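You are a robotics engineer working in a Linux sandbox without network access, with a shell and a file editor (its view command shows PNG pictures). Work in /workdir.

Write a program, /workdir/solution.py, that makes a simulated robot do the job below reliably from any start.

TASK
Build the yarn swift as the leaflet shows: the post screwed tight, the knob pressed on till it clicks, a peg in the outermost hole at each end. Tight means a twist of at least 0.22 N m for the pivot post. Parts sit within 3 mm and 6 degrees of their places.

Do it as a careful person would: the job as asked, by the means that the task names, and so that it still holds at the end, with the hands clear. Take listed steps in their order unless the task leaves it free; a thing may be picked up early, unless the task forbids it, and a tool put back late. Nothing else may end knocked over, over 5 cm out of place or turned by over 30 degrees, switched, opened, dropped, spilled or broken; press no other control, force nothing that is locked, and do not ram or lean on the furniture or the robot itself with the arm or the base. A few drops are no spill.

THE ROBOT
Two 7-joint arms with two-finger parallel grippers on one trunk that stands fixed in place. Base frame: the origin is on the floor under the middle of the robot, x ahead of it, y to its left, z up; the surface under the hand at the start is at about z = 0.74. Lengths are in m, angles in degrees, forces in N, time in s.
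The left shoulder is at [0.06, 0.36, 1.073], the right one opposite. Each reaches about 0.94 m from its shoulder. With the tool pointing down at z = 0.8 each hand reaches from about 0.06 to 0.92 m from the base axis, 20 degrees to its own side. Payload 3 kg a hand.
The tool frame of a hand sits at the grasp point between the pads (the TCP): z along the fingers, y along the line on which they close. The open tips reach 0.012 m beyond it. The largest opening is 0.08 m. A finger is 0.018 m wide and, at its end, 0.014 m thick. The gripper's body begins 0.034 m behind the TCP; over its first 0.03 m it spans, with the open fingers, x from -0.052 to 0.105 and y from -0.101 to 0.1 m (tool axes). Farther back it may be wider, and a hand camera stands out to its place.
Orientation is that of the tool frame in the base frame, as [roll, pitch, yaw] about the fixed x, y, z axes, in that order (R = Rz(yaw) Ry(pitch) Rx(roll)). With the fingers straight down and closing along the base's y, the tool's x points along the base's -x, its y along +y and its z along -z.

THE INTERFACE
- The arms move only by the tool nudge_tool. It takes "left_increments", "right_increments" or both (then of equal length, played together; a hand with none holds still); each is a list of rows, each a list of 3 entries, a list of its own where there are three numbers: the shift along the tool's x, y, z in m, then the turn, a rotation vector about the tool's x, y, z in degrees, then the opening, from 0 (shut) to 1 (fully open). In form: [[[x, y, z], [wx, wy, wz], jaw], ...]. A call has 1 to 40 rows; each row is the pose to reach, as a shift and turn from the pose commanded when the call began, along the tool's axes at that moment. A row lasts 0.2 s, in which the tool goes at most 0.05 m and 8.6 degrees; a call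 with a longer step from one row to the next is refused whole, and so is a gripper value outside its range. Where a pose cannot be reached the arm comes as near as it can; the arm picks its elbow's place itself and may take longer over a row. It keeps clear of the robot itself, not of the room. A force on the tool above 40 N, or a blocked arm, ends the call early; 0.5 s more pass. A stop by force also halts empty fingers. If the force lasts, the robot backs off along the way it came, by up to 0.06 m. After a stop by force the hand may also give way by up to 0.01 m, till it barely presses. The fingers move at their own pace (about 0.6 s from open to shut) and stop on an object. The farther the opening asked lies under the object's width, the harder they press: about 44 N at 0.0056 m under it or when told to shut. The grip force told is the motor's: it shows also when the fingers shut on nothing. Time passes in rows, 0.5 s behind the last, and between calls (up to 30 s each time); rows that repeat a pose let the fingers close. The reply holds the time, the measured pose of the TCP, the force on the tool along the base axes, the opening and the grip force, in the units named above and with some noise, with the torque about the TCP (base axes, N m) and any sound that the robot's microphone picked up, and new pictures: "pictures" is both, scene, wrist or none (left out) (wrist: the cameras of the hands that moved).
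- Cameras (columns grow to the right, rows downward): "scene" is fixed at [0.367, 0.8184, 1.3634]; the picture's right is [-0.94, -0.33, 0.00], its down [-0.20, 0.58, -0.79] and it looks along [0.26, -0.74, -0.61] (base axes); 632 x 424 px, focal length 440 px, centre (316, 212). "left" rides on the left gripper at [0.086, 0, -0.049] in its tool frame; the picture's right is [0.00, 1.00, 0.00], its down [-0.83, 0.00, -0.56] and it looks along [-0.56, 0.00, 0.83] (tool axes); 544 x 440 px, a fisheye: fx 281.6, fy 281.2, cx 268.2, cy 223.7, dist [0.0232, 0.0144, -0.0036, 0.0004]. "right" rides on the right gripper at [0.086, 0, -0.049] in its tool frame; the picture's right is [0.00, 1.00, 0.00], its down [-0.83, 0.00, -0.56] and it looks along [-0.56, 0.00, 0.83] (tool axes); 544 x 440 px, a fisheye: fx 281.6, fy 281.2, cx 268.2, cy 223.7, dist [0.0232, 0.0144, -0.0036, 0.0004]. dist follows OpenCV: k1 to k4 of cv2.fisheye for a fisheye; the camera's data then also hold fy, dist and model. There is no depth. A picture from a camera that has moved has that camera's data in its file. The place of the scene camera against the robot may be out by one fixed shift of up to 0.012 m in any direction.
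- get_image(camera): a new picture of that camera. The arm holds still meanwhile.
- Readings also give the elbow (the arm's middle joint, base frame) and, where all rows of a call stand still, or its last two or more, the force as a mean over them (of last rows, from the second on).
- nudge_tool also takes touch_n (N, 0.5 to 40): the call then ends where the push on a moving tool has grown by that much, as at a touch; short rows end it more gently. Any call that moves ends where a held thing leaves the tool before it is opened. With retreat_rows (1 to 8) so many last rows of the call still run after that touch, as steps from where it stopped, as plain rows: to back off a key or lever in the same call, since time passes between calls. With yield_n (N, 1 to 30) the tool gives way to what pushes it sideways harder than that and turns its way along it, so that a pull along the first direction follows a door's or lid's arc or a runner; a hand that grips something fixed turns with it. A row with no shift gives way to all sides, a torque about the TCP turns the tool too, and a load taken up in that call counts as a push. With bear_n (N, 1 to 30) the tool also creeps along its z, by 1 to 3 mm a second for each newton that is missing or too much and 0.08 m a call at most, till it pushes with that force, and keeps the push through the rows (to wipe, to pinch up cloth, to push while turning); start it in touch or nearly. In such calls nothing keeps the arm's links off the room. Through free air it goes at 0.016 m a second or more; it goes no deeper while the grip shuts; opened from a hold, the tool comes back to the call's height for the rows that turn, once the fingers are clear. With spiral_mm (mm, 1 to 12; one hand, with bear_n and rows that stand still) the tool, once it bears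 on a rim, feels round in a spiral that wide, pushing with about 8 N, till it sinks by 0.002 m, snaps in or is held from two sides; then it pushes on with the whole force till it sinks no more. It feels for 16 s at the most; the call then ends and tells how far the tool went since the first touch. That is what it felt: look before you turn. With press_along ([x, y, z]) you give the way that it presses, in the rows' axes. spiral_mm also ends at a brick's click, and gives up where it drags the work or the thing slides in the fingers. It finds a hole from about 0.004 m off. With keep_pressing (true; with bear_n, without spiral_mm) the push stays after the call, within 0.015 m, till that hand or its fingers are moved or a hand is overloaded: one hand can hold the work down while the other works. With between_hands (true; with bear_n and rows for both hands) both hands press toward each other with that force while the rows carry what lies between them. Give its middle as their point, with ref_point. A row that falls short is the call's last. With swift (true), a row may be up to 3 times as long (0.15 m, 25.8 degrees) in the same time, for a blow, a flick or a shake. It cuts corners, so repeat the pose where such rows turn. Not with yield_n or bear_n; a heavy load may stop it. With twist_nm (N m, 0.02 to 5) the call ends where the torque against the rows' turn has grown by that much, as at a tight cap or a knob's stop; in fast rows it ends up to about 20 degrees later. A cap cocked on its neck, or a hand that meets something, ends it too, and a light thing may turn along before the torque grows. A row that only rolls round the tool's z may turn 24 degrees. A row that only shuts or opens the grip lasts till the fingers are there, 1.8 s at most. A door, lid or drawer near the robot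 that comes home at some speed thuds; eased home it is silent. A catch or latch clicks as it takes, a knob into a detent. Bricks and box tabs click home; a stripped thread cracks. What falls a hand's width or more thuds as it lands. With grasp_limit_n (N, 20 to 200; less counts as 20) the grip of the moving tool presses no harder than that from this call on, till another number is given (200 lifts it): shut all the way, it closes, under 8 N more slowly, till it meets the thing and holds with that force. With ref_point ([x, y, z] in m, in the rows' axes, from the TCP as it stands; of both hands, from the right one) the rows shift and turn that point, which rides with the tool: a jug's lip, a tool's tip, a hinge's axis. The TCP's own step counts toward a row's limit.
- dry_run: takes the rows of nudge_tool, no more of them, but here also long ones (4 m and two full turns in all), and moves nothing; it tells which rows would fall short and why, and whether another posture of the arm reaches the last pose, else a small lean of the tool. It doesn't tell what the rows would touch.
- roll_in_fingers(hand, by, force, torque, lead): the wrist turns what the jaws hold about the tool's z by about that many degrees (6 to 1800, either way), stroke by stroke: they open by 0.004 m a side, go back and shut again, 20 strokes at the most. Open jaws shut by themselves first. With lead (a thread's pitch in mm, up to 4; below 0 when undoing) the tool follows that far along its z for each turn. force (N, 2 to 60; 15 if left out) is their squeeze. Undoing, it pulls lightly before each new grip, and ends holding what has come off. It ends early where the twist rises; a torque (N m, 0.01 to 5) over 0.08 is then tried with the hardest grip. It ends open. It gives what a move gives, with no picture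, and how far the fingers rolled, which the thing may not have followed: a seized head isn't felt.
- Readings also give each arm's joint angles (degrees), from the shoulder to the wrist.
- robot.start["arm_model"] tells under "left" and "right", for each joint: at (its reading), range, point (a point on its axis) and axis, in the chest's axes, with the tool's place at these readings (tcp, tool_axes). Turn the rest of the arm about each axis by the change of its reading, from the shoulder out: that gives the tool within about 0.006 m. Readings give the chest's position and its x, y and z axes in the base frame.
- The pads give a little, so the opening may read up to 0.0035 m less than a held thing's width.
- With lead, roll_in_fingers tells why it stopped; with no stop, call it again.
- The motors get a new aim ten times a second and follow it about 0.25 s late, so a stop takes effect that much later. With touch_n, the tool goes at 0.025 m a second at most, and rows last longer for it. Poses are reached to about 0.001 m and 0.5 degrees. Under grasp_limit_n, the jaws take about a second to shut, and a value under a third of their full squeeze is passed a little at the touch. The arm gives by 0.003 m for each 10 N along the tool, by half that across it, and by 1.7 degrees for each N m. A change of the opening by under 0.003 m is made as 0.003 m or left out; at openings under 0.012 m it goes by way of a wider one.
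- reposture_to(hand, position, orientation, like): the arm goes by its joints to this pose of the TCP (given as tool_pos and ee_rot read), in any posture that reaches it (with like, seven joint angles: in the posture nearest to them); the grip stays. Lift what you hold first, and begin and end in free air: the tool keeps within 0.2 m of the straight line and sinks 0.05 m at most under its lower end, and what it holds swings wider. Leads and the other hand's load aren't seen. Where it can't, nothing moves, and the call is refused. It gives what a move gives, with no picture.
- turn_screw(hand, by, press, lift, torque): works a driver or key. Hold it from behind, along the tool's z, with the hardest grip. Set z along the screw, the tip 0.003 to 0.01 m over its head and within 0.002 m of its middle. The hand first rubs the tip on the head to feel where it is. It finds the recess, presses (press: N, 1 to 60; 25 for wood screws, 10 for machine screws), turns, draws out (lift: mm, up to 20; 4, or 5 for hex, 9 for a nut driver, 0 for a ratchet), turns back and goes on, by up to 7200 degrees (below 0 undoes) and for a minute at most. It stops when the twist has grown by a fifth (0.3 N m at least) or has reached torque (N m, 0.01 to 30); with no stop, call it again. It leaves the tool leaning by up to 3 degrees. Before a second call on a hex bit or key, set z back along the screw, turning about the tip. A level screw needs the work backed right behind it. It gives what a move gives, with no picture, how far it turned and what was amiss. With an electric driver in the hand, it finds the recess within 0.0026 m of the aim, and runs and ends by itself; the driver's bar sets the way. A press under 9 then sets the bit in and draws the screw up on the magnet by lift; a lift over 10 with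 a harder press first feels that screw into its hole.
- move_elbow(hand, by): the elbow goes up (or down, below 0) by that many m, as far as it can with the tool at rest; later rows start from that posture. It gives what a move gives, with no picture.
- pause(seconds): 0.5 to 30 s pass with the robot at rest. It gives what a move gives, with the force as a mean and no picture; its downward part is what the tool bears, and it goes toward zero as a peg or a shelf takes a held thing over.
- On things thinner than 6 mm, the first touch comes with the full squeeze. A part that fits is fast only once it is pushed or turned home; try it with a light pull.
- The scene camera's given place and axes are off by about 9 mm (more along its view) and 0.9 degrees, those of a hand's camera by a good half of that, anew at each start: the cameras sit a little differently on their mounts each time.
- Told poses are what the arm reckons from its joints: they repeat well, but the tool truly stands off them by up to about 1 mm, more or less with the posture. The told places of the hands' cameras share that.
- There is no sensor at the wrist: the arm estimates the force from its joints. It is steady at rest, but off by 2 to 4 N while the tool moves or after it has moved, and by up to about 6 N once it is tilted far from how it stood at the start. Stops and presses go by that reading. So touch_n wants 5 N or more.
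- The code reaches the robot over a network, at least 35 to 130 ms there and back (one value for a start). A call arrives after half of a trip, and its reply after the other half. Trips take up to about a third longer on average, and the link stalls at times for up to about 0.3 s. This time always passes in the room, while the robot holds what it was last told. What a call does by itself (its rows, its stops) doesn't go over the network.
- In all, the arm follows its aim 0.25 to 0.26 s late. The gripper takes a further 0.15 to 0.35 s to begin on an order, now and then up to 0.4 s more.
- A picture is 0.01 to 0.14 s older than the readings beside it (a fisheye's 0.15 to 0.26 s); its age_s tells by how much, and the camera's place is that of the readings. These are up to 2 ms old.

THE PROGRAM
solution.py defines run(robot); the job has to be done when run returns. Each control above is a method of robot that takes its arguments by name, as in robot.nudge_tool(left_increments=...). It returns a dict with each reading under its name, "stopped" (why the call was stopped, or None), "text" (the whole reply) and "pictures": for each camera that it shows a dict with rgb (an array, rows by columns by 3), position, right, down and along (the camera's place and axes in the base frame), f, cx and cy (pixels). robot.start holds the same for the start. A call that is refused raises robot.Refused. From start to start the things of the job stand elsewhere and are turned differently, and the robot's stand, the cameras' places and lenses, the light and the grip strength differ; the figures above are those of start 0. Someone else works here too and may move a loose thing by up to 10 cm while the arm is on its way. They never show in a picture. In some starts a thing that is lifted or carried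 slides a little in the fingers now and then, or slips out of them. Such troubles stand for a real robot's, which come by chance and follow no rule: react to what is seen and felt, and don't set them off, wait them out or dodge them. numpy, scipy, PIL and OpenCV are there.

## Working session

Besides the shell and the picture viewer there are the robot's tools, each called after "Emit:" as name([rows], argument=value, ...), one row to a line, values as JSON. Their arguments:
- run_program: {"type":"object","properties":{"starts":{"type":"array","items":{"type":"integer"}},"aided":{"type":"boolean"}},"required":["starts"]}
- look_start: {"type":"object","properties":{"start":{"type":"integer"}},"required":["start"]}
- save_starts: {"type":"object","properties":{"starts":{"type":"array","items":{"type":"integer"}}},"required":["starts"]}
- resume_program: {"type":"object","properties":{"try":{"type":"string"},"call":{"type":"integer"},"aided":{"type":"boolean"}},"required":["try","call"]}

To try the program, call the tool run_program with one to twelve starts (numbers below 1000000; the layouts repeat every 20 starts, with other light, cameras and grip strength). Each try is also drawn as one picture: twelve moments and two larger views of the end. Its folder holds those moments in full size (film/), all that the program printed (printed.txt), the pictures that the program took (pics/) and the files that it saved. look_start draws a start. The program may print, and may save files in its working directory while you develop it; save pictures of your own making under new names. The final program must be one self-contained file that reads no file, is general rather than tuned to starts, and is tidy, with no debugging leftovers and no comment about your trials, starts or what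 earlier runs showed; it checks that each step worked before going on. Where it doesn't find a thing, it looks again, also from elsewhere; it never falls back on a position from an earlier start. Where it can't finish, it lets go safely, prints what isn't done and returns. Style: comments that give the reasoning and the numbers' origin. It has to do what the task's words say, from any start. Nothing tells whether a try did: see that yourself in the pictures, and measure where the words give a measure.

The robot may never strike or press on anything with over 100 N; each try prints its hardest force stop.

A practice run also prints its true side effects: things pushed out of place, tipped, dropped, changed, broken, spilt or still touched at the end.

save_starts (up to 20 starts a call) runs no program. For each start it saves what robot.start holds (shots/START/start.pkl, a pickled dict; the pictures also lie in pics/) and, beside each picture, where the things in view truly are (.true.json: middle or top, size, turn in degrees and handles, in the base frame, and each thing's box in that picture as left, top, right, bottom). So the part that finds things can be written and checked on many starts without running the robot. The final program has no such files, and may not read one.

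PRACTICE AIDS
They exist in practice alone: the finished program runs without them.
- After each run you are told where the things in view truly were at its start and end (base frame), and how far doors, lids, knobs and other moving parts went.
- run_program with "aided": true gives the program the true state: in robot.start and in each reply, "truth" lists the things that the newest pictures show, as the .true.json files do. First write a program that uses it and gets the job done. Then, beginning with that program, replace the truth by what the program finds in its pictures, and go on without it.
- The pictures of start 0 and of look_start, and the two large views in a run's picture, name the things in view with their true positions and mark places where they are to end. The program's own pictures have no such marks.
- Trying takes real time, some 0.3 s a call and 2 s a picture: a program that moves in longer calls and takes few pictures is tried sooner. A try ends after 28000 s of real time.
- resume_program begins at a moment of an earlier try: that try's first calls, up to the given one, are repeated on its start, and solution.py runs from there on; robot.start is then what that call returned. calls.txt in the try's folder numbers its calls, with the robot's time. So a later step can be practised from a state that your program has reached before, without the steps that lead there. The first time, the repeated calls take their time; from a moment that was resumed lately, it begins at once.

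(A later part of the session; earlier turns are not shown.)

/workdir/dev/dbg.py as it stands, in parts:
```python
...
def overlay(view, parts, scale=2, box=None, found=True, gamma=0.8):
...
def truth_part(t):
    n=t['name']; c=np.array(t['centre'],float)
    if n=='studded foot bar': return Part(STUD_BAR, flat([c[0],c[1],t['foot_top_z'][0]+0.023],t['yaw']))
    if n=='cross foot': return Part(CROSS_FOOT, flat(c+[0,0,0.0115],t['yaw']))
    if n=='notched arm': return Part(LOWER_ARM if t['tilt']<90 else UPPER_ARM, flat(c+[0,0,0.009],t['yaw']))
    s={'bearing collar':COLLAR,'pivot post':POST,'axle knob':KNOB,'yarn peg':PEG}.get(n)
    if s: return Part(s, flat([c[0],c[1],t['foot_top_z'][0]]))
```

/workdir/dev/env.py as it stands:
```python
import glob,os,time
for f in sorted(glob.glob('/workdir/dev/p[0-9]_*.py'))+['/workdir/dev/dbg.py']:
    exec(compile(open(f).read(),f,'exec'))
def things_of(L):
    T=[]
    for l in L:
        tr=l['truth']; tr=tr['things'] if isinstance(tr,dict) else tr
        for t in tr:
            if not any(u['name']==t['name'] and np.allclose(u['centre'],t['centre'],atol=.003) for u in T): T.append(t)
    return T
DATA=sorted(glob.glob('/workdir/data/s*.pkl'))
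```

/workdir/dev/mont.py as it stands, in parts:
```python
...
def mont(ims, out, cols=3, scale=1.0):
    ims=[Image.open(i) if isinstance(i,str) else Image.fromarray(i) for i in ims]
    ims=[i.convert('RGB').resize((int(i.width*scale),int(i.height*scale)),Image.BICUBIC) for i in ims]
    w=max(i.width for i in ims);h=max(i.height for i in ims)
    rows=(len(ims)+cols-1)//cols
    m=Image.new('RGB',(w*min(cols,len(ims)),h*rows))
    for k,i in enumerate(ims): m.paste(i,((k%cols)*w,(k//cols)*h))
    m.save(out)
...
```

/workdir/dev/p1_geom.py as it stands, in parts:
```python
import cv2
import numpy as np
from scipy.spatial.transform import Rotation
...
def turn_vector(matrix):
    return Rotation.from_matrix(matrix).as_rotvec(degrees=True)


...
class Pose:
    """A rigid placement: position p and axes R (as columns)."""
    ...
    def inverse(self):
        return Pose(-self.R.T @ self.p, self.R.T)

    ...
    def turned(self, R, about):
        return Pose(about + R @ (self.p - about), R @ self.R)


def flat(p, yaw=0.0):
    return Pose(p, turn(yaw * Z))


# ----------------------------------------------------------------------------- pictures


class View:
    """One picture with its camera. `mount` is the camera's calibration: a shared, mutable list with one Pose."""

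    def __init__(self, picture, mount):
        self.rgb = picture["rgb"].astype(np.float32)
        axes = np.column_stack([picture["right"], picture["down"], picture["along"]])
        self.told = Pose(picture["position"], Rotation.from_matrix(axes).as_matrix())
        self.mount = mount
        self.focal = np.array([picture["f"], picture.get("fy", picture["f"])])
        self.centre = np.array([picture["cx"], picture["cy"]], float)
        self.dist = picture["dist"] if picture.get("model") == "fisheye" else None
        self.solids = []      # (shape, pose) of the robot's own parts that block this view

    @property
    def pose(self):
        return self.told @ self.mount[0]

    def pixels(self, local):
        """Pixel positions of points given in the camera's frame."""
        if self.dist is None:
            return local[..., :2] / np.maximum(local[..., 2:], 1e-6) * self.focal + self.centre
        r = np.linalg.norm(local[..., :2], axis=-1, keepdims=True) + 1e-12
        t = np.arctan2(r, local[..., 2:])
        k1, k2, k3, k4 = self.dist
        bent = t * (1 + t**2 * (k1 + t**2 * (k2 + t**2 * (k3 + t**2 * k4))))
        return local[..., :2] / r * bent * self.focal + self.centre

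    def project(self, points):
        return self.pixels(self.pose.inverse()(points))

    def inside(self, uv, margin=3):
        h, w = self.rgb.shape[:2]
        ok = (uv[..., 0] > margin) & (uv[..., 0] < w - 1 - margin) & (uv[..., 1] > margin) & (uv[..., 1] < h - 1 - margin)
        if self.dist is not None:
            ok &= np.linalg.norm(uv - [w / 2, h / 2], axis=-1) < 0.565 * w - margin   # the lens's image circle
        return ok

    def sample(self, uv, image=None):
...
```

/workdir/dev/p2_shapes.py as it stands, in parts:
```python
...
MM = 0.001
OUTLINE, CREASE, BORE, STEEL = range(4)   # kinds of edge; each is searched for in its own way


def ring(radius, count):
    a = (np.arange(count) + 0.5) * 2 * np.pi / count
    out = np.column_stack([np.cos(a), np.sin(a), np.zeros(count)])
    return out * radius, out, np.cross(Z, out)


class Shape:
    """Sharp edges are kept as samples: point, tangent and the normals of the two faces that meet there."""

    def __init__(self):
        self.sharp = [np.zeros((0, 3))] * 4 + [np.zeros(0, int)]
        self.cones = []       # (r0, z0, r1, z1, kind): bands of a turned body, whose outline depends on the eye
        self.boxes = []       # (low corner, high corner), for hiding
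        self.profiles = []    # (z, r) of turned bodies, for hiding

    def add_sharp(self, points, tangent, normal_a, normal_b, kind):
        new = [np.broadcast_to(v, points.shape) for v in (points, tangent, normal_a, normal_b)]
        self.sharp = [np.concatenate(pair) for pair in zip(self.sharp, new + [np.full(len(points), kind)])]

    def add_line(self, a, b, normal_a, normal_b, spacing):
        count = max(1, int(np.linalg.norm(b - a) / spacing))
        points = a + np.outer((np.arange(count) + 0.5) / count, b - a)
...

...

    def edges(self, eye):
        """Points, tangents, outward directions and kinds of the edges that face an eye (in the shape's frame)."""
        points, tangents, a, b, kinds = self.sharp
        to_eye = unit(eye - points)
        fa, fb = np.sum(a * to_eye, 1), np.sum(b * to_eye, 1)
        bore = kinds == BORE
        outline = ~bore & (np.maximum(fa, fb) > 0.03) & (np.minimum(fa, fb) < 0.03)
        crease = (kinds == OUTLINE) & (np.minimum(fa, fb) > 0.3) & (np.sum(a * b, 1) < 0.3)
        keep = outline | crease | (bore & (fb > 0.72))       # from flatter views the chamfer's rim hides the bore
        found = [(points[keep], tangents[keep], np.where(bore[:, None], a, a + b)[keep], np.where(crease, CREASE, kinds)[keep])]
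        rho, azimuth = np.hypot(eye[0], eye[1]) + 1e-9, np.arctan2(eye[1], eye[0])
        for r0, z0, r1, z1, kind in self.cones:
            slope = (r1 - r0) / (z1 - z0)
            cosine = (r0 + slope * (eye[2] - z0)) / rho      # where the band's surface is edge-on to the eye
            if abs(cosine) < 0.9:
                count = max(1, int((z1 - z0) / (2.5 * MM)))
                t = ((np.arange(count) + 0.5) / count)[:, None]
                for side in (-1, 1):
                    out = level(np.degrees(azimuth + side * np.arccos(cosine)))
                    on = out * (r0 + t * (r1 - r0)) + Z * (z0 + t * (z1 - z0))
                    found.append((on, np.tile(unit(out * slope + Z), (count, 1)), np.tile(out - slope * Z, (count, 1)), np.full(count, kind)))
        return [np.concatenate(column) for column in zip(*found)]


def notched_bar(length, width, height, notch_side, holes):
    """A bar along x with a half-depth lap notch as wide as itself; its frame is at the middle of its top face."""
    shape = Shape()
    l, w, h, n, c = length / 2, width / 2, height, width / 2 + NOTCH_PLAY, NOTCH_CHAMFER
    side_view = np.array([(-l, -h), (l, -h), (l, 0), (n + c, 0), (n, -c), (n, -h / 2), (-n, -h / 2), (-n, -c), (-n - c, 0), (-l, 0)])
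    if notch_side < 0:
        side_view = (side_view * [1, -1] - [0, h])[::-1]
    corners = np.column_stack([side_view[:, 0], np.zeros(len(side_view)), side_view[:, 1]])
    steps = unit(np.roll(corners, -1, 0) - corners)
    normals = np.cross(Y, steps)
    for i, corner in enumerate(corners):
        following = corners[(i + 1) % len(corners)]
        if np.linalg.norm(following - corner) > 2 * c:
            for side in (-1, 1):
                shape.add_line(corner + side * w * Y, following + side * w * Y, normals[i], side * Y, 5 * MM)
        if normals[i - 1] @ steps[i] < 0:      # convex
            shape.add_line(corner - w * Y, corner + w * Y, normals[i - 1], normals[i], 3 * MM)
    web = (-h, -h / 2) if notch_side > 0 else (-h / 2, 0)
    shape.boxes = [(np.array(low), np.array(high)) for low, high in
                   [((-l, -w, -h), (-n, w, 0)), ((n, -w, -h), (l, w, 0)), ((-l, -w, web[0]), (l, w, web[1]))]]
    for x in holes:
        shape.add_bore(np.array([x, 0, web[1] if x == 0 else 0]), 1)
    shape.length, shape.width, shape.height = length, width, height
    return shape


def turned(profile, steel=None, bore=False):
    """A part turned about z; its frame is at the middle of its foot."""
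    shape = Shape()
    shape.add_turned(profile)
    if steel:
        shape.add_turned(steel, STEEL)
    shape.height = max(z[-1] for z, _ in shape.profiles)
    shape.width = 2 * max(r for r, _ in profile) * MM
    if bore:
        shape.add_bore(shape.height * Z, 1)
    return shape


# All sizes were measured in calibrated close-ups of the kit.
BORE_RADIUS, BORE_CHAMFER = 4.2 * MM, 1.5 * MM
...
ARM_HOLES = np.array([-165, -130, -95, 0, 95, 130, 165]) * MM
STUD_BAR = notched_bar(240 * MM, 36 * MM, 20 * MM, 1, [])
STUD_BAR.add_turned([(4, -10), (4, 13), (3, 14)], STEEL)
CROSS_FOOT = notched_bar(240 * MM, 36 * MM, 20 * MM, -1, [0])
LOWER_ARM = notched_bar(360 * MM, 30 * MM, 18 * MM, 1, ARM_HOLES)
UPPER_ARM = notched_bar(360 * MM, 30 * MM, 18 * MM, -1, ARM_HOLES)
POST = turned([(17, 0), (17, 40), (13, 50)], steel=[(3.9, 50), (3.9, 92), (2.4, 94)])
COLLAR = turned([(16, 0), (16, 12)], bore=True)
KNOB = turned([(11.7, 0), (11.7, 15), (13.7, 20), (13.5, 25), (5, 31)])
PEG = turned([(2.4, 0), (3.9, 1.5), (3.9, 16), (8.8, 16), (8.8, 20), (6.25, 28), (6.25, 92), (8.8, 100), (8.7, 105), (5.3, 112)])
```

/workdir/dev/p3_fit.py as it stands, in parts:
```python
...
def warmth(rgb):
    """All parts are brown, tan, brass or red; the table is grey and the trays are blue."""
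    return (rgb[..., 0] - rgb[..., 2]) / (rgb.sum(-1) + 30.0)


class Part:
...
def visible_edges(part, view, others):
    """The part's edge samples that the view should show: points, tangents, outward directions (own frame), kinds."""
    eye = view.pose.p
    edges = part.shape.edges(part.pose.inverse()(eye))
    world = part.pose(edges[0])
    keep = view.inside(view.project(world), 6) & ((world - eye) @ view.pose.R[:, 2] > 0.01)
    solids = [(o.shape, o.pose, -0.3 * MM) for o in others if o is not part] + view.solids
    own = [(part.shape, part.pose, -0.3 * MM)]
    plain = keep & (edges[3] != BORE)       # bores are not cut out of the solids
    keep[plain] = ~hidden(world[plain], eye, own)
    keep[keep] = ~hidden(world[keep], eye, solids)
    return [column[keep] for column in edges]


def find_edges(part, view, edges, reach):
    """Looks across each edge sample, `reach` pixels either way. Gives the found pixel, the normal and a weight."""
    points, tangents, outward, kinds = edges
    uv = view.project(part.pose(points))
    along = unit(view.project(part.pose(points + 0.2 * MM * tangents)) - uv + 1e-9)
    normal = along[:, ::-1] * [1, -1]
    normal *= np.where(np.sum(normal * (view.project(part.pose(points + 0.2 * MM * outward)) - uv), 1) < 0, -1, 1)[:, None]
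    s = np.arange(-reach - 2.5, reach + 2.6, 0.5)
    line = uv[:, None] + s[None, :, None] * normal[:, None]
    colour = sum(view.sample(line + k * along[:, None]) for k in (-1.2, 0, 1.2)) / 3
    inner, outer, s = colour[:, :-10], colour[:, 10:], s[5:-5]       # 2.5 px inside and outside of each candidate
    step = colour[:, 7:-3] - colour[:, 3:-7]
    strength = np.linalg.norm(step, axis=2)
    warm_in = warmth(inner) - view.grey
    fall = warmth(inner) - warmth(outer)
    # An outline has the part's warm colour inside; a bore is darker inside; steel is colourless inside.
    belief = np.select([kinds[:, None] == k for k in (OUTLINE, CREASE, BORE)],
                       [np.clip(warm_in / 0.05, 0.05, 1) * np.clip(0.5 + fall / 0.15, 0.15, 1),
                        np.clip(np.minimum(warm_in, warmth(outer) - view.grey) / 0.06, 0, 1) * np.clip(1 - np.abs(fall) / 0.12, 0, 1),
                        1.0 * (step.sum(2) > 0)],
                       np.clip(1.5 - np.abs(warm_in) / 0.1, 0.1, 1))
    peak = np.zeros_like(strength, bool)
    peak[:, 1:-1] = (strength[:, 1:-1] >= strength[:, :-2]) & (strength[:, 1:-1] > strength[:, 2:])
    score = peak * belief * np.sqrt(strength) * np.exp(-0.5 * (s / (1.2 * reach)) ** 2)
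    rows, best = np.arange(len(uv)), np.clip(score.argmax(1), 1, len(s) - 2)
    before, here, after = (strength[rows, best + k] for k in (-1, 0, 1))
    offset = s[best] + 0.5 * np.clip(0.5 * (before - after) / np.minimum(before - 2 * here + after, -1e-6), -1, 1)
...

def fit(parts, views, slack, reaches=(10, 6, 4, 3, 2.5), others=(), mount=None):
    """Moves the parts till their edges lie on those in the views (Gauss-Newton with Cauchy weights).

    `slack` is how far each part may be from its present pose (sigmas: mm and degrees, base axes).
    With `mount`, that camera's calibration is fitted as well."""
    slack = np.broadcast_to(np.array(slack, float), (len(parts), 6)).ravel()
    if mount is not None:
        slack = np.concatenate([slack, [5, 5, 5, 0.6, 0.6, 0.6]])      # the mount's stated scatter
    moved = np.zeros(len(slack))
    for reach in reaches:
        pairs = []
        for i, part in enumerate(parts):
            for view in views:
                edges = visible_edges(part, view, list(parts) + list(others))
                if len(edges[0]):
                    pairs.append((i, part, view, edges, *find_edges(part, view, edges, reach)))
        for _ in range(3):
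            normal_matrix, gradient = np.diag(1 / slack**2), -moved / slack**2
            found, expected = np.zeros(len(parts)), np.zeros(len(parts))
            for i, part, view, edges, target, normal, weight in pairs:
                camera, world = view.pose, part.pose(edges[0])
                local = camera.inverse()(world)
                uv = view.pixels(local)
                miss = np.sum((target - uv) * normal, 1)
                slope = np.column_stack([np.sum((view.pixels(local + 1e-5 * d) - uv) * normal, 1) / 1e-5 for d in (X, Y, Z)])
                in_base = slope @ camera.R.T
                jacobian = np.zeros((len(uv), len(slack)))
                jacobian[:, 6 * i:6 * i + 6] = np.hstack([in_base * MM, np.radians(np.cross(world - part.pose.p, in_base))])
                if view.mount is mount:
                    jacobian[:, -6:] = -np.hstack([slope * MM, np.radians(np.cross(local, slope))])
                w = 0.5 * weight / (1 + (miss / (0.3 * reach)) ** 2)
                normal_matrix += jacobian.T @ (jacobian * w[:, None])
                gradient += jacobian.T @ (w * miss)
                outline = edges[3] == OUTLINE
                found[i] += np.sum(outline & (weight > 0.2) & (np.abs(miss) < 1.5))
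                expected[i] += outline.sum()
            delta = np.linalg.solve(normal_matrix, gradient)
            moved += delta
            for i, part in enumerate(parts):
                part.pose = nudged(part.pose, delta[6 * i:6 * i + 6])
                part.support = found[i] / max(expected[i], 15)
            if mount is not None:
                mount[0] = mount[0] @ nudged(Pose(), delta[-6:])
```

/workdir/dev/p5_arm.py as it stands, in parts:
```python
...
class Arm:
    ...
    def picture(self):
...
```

View /workdir/v/a.png

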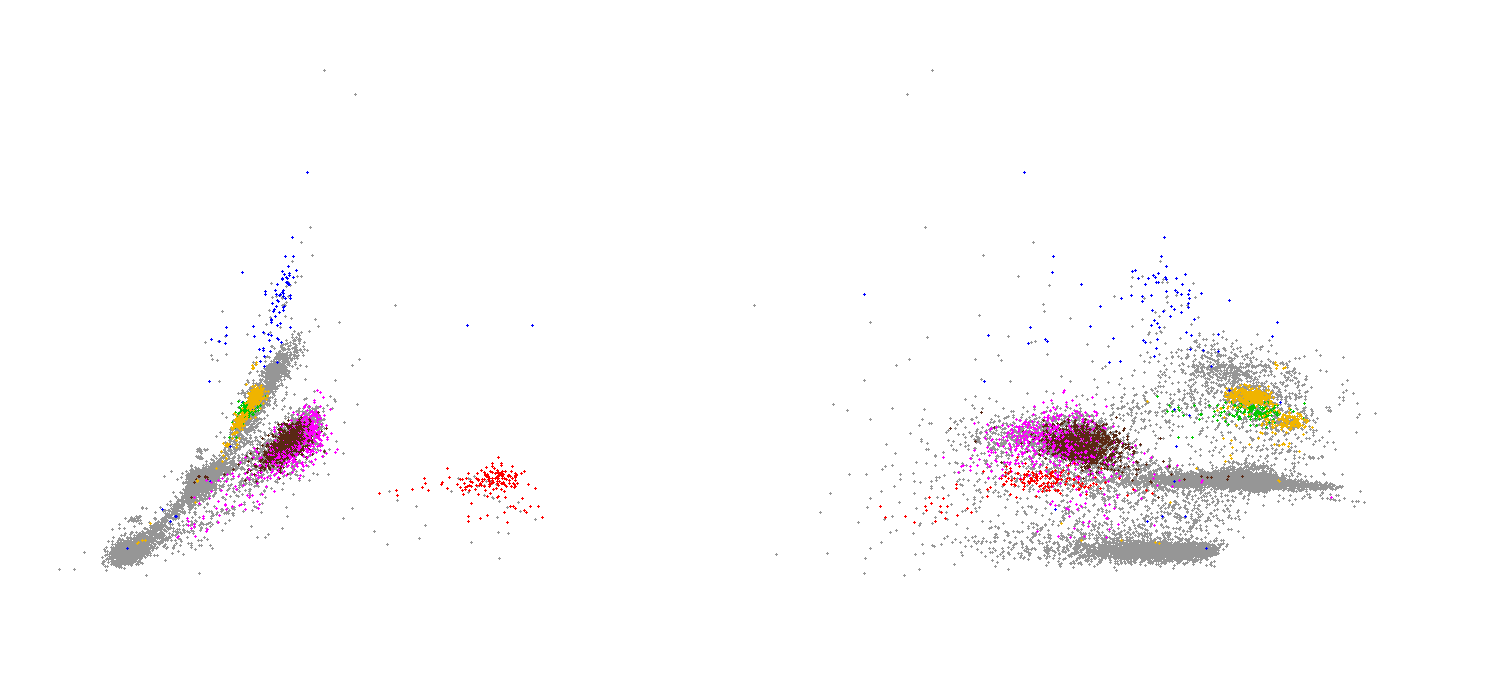

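```bash
cd /workdir && python - <<'EOF'
s=open('dev/p1_geom.py').read()
i=s.index('# ----------------------------------------------------------------------------- pictures')
open('dev/p1_geom.py','w').write(s[:i].rstrip()+'\n')
s=open('dev/p2_shapes.py').read()
s=s.replace('''class Shape:
    """Sharp edges are kept as samples: point, tangent and the normals of the two faces that meet there."""

    def __init__(self):
        self.sharp''','''def grid(*axes):
    return np.stack(np.meshgrid(*axes, indexing="ij"), -1)


def box_skin(low, high, spacing):
    """Points on the surface of a box."""
    points = grid(*[np.linspace(a, b, int((b - a) / spacing) + 2) for a, b in zip(low, high)]).reshape(-1, 3)
    return points[np.any(np.isclose(points, low) | np.isclose(points, high), axis=1)]


def boxes_mm(*spans):
    """Boxes from their (x0, x1, y0, y1, z0, z1) in mm."""
    return [tuple(np.sort(np.reshape(span, (3, 2)), axis=1).T * MM) for span in spans]


class Shape:
    """Sharp edges are kept as samples: point, tangent and the normals of the two faces that meet there."""

    def __init__(self, colour):
        self.colour = colour
        self.sharp''')
s=s.replace('''# (low corner, high corner), for hiding''','# (low corner, high corner)').replace('# (z, r) of turned bodies, for hiding','# (z, r) of turned bodies')
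s=s.replace('''    def edges(self, eye):''','''    @cached_property
    def skin(self):
        """Points on the surface, closer together than a finger is thick."""
        points = [box_skin(low, high, 8 * MM) for low, high in self.boxes]
        for z, r in self.profiles:
            points += [ring(np.interp(h, z, r), 12)[0] + h * Z for h in np.union1d(z, np.arange(z[0], z[-1], 8 * MM))]
        return np.concatenate(points)

    def edges(self, eye):''')
s=s.replace('def notched_bar(length,','def notched_bar(colour, length,').replace('def turned(profile,','def turned(colour, profile,').replace('shape = Shape()','shape = Shape(colour)')
s=s.replace('notched_bar(240','notched_bar(DARK, 240').replace('notched_bar(360','notched_bar(PALE, 360').replace('POST = turned(','POST = turned(PALE, ').replace('COLLAR = turned(','COLLAR = turned(BRASS, ').replace('KNOB = turned(','KNOB = turned(RED, ').replace('PEG = turned(','PEG = turned(DARK, ')
s=s.replace('''# kinds of edge; each is searched for in its own way
''','''# kinds of edge; each is searched for in its own way

# Colours as (middle, spread) of log(red / green), log(green / blue) and log(green), all relative to the grey table.
PALE = (0.17, 0.31, -0.05), (0.11, 0.16, 0.55)
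DARK = (0.31, 0.16, -1.0), (0.18, 0.2, 0.7)
BRASS = (0.25, 0.75, -0.5), (0.18, 0.33, 0.9)
RED = (0.95, 0.0, -1.0), (0.42, 0.3, 1.0)
BLUE = (-0.25, -0.28, -0.5), (0.17, 0.19, 1.2)
GREY = (0.0, 0.0, -0.1), (0.09, 0.09, 0.6)
PAPER = (0.0, 0.0, 0.45), (0.1, 0.1, 0.3)
''')
s=s.replace('''# All sizes were measured''','''def tray(length, width, *fittings):
    """A tray with a 5 mm floor and a 13 mm rim; its frame is at the middle of its underside. Sizes in mm."""
    shape = Shape(BLUE)
    l, w = length / 2, width / 2
    shape.boxes = boxes_mm((-l, l, -w, w, 0, 5), (-l, l, -w, 5 - w, 0, 13), (-l, l, w - 5, w, 0, 13),
                           (-l, 5 - l, -w, w, 0, 13), (l - 5, l, -w, w, 0, 13), *fittings)
    for out, far, half in ((X, l, w), (-X, l, w), (Y, w, l), (-Y, w, l)):
        along = np.cross(Z, out) * (half - 15)       # the corners are rounded
        for z, face in ((0, -Z), (13, Z)):
            shape.add_line((out * far - along + z * Z) * MM, (out * far + along + z * Z) * MM, out, face, 10 * MM)
    shape.length, shape.width = length * MM, width * MM
    return shape


def finger_boxes(opening):
    """Pads and the flaring fingers above them, in the tool frame."""
    h = opening / 2 / MM
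    return boxes_mm(*[(-x, x, side * (h + inner), side * (h + outer), top, end) for side in (-1, 1)
                      for x, inner, outer, top, end in ((9, 0, 15, -9, TIP / MM), (11, 4, 24, -20, -2), (13, 8, 32, -34, -14))])


# The hand in the tool frame, from the data sheet and pictures: palm, camera, its strut, a plug on the far side, the wrist.
TIP = 10 * MM
HAND_BOXES = boxes_mm((-22, 22, -101, 101, -50, -34), (-32, 32, -104, 104, -105, -50), (60, 112, -24, 24, -95, -34),
                      (0, 125, -24, 24, -125, -60), (-58, -22, -35, 35, -90, -42), (-60, 60, -60, 60, -270, -105))

# All sizes were measured''')
s+='''ARM_TRAY = tray(380, 230, (-89, -81, -100, 100, 5, 13), (81, 89, -100, 100, 5, 13))      # with its two rails
PEG_TRAY = tray(250, 230, (67, 93, -83, 83, 5, 23))                                      # with the peg rack
'''
open('dev/p2_shapes.py','w').write(s)
s=open('dev/p1_geom.py').read().replace('import cv2\n','from functools import cached_property\n\nimport cv2\n')
open('dev/p1_geom.py','w').write(s)

view='''

# ----------------------------------------------------------------------------- pictures


class Camera:
    """What is learnt about a hand camera: how it sits off its stated place, and its colour cast."""

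    def __init__(self):
        self.mount, self.tint, self.calibrated = Pose(), None, False


class View:
    """One picture of a hand camera, white-balanced on the table."""

    def __init__(self, picture, camera, tool, opening):
        self.camera = camera
        axes = np.column_stack([picture["right"], picture["down"], picture["along"]])
        self.told = Pose(picture["position"], Rotation.from_matrix(axes).as_matrix())
        self.focal, self.centre = np.array([picture["f"], picture["fy"]]), np.array([picture["cx"], picture["cy"]])
        self.dist = picture["dist"]
        rgb = picture["rgb"].astype(np.float32)
        h, w = rgb.shape[:2]
        self.open = np.zeros((h, w), np.float32)       # 1 where neither the lens's rim nor the hand blocks the view
        cv2.circle(self.open, (w // 2, h // 2), int(0.555 * w), 1, -1)
        grow = (0.5 if camera.calibrated else 7) * MM
        for low, high in finger_boxes(opening) + HAND_BOXES[:1]:
            outline = cv2.convexHull(self.project(tool(box_skin(low - grow, high + grow, 10 * MM))).astype(np.int32))
            cv2.fillConvexPoly(self.open, outline, 0)
        cv2.rectangle(self.open, (0, 0), (w - 1, h - 1), 0, 8)
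        greyish = (self.open > 0) & (rgb.min(2) > 0.72 * rgb.max(2)) & (rgb.min(2) > 50)
        table = np.median(rgb[greyish], axis=0) if greyish.any() else np.full(3, 140, np.float32)
        if camera.tint is None:       # the first picture is an overview, mostly of the table
            camera.tint = table / table[1]
        self.rgb, self.table_level = rgb / camera.tint, table[1]

    @property
    def pose(self):
        return self.told @ self.camera.mount

    def pixels(self, local):
        """Pixel positions of points given in the camera's frame (OpenCV's fisheye model)."""
        r = np.linalg.norm(local[..., :2], axis=-1, keepdims=True) + 1e-12
        t = np.arctan2(r, local[..., 2:])
        (k1, k2, k3, k4), t2 = self.dist, t * t
        return local[..., :2] / r * t * (1 + t2 * (k1 + t2 * (k2 + t2 * (k3 + t2 * k4)))) * self.focal + self.centre

    def project(self, points):
        return self.pixels(self.pose.inverse()(points))

    def shows(self, points):
        return sample(self.open, self.project(points)) > 0.9

    def match(self, colour):
        """How well each pixel has that colour, from 0 to 1."""
        r, g, b = np.log((cv2.GaussianBlur(self.rgb, (0, 0), 0.8) + 2) / (self.table_level + 2)).transpose(2, 0, 1)
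        off = sum(((value - middle) / spread) ** 2 for value, middle, spread in zip((r - g, g - b, g), *colour))
        return self.open / (1 + off**3)


def sample(image, uv):
    rows = uv.reshape(len(uv), -1, 2).astype(np.float32)
    return cv2.remap(image, rows[..., 0], rows[..., 1], cv2.INTER_LINEAR).reshape(uv.shape[:-1] + image.shape[2:])
'''
s=open('dev/p3_fit.py').read()
s=s.replace("keep = view.inside(view.project(world), 6) & ((world - eye) @ view.pose.R[:, 2] > 0.01)","keep = view.shows(world)")
s=s.replace(" if o is not part] + view.solids"," if o is not part]")
s=s.replace("view.sample(line + k * along[:, None])","sample(view.rgb, line + k * along[:, None])")
s=s.replace('''    warm_in = warmth(inner) - view.grey
    fall = warmth(inner) - warmth(outer)''','''    sign = -1 if part.shape.colour is BLUE else 1
    warm_in, warm_out = sign * warmth(inner), sign * warmth(outer)
    fall = warm_in - warm_out''').replace("warmth(outer) - view.grey","warm_out")
s=s.replace("others=(), mount=None","others=(), camera=None").replace("With `mount`, that camera's calibration","With `camera`, its mount").replace("if mount is not None","if camera is not None").replace("view.mount is mount","view.camera is camera").replace("mount[0] = mount[0] @","camera.mount = camera.mount @")
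s=s.replace("camera, world = view.pose","lens, world = view.pose").replace("camera.inverse()(world)","lens.inverse()(world)").replace("slope @ camera.R.T","slope @ lens.R.T")
open('dev/p3_fit.py','w').write(view+s)
EOF
cat >> dev/env.py <<'EOF'
def load(f):
    L=pickle.load(open(f,'rb')); C={'left':Camera(),'right':Camera()}
    V=[View(l['pic'],C[l['cam']],Pose(*l['tool']),l['opening']) for l in L]
    for v,l in zip(V,L): v.name,v.side,v.tool=l['name'],l['cam'],Pose(*l['tool'])
    return L,C,V
def tray_part(t):
    c=[*t['centre'][:2],.74]
    return Part(ARM_TRAY,flat(c,t['yaw']+90)) if 'arm tray' in t['name'] else Part(PEG_TRAY,flat(c,t['yaw']+90))
EOF
cat > dev/t6.py <<'EOF'
exec(open('/workdir/dev/env.py').read())
M={}
for f in DATA:
    L,C,V=load(f); T=things_of(L)
    for side in C:
        TT=[t for t in T if truth_part(t) and (t['tilt']<3 or t['tilt']>177)]
        P=[truth_part(t) for t in TT]; t0=time.time()
        fit(P,[v for v in V if v.side==side],(3,3,1,1,1,2),(14,14,10,6,4,3,2.5),camera=C[side])
        e=np.array([(p.pose.p-truth_part(t).pose.p)*1000 for p,t in zip(P,TT) if p.support>.6])
        print(f[-7:],side,(C[side].mount.p*1000).round(1),turn_vector(C[side].mount.R).round(2),len(e),e.mean(0).round(1),e.std(0).round(1),round(time.time()-t0,1))
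        M[f,side]=(C[side].mount.p,C[side].mount.R)
pickle.dump(M,open('/workdir/data/mounts.pk','wb'))
EOF
python dev/t6.py
```

```text
s20.pkl left [ 0.3  0.1 -3.9] [-0.09  0.07 -0.63] 10 [-0.1 -0.7 -0.1] [0.6 0.7 0.4] 1.2
s20.pkl right [ 2.9  4.  -3.1] [ 0.07  0.4  -0.44] 9 [ 0.3  0.6 -0.2] [0.4 0.9 0.3] 1.4
s21.pkl left [ 0.1  1.9 -7.9] [0.17 0.04 0.21] 9 [ 0.2  0.6 -0.2] [1.  2.8 0.5] 1.4
s21.pkl right [-2.1 -1.4  2.6] [ 0.3  -0.07 -0.17] 11 [ 0.6 -0.  -0.3] [0.3 1.2 0.4] 1.7
s23.pkl left [-2.9  3.8  3.7] [-0.1   0.53  0.12] 5 [ 0.5 -0.5 -0. ] [0.3 0.5 0.2] 1.0
s23.pkl right [-1.5  3.9 -7.6] [-0.18  0.6   0.05] 10 [ 0.5 -0.9  0. ] [1.4 0.4 0.4] 1.4
s24.pkl left [-0.3  1.4  4.1] [ 0.35  0.7  -0.26] 10 [-0.5 -0.6  0.3] [0.8 1.  0.6] 1.3
s24.pkl right [-3.3  0.8 -4.7] [ 0.64 -0.09  0.11] 10 [-0.4  0.6 -0.2] [0.6 0.7 0.4] 1.3
s27.pkl left [-1.3 -2.   6.3] [ 0.   -0.05  0.16] 9 [-0.5 -0.4 -0.1] [1.3 1.4 0.3] 0.9
s27.pkl right [-3.5 -0.1 -8.2] [-0.8  -0.05 -0.57] 9 [ 0.4 -0.3 -0. ] [0.3 0.5 0.2] 1.2
s28.pkl left [1.3 0.6 1.5] [-0.02  0.16  0.16] 10 [-0.9  0.3  0. ] [1.3 1.2 0.4] 1.2
s28.pkl right [ 5.9  0.6 10.5] [ 0.25 -0.65  0.14] 10 [0.7 0.2 0.2] [0.5 0.6 0.3] 1.6
s29.pkl left [ 5.  -6.   1.7] [-0.47  0.38  0.44] 8 [-0.1  1.   0.1] [0.7 0.9 0.5] 1.6
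s29.pkl right [4.4 2.3 8.9] [-0.08 -0.22 -0.31] 10 [-0.4  0.2 -0.1] [0.2 0.3 0.3] 1.7
s30.pkl left [-2.9 -0.3  9.6] [0.45 0.33 0.02] 9 [-0.1  0.  -0.1] [0.6 0.4 0.4] 1.1
s30.pkl right [ 1.8 -1.9 -0.8] [-0.5   0.58 -0.05] 10 [0.8 0.1 0.2] [0.7 0.9 0.6] 1.3
s31.pkl left [2.5 0.6 1.3] [-0.38 -0.29 -0.22] 11 [ 0.4  0.3 -0.1] [0.5 1.  0.4] 1.4
s31.pkl right [0.7 3.7 3.3] [-0.28  0.   -0.18] 11 [0.5 0.2 0.1] [0.4 0.5 0.3] 1.8
s36.pkl left [ 3.3 -4.5 -5.4] [ 0.09  0.17 -0.17] 6 [-0.1 -0.6 -0.3] [0.8 1.  0.5] 0.9
s36.pkl right [ 1.   2.5 -4.3] [-0.14  0.19  0.  ] 9 [-0.7  0.7  0. ] [0.5 0.5 0.3] 1.2
s37.pkl left [ 3.5 -0.7  2.4] [0.31 0.43 0.1 ] 9 [-0.5 -0.5  0.1] [2.  0.6 0.3] 0.8
s37.pkl right [-1.6 -2.   3.6] [-0.33  0.11  0.42] 9 [-0.2 -0.8 -0.1] [1.2 0.6 0.3] 1.2
s38.pkl left [ 0.9 -3.6 -3.8] [-0.33 -0.55  0.18] 8 [0.1 1.  0.1] [0.7 1.6 0.5] 1.2
s38.pkl right [-5.3  0.4  4.1] [-0.22  0.   -0.13] 9 [-0.1  0.8  0.3] [0.2 0.8 0.4] 1.4
s39.pkl left [-3.2 -2.4 -2.8] [ 0.31 -0.12  0.17] 8 [-0.5 -0.6  0.2] [0.4 0.4 0.3] 1.3
s39.pkl right [ 2.5  0.4 -1.1] [-0.3  -0.27  0.14] 10 [-0.2 -0.4  0.1] [0.3 0.5 0.2] 1.3
```

```bash
cd /workdir && cat >> dev/env.py <<'EOF'
def load_cal(f):
    M=pickle.load(open('/workdir/data/mounts.pk','rb'))
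    L=pickle.load(open(f,'rb')); C={'left':Camera(),'right':Camera()}
    for s in C: C[s].mount=Pose(*M[f,s]); C[s].calibrated=True
    V=[View(l['pic'],C[l['cam']],Pose(*l['tool']),l['opening']) for l in L]
    for v,l in zip(V,L): v.name,v.side,v.tool=l['name'],l['cam'],Pose(*l['tool'])
    return L,C,V
EOF
cat > dev/t7.py <<'EOF'
exec(open('/workdir/dev/env.py').read())
L,C,V=load_cal('/workdir/data/s21.pkl'); T=things_of(L)
TR=[tray_part(t) for t in T if 'tray' in t['name']]
P=[truth_part(t) for t in T if truth_part(t)]
ims=[]
for k in (7,8,14,15):
    v=V[k]; im=np.ascontiguousarray(np.rot90(overlay(v,TR+P,2),2))
    cs,_=cv2.findContours(cv2.resize(v.open,None,fx=2,fy=2).astype(np.uint8),cv2.RETR_LIST,cv2.CHAIN_APPROX_NONE); cv2.drawContours(im,cs,-1,(255,0,0),1)
    for p in TR:
        for lo,hi in p.shape.boxes[1:]:
            q=box_skin(np.array([lo[0],lo[1],hi[2]]),hi,.004); q=q[np.any(np.isclose(q,lo)[:,:2]|np.isclose(q,hi)[:,:2],1)]
            for u in v.project(p.pose(q)): cv2.circle(im,tuple((u*2+1).astype(int).tolist()),1,(255,255,255),-1)
    ims.append(np.rot90(im,2))
mont(ims,'/workdir/v/a.png',2,0.9)
EOF
python dev/t7.py
```

```text
(no output)
```

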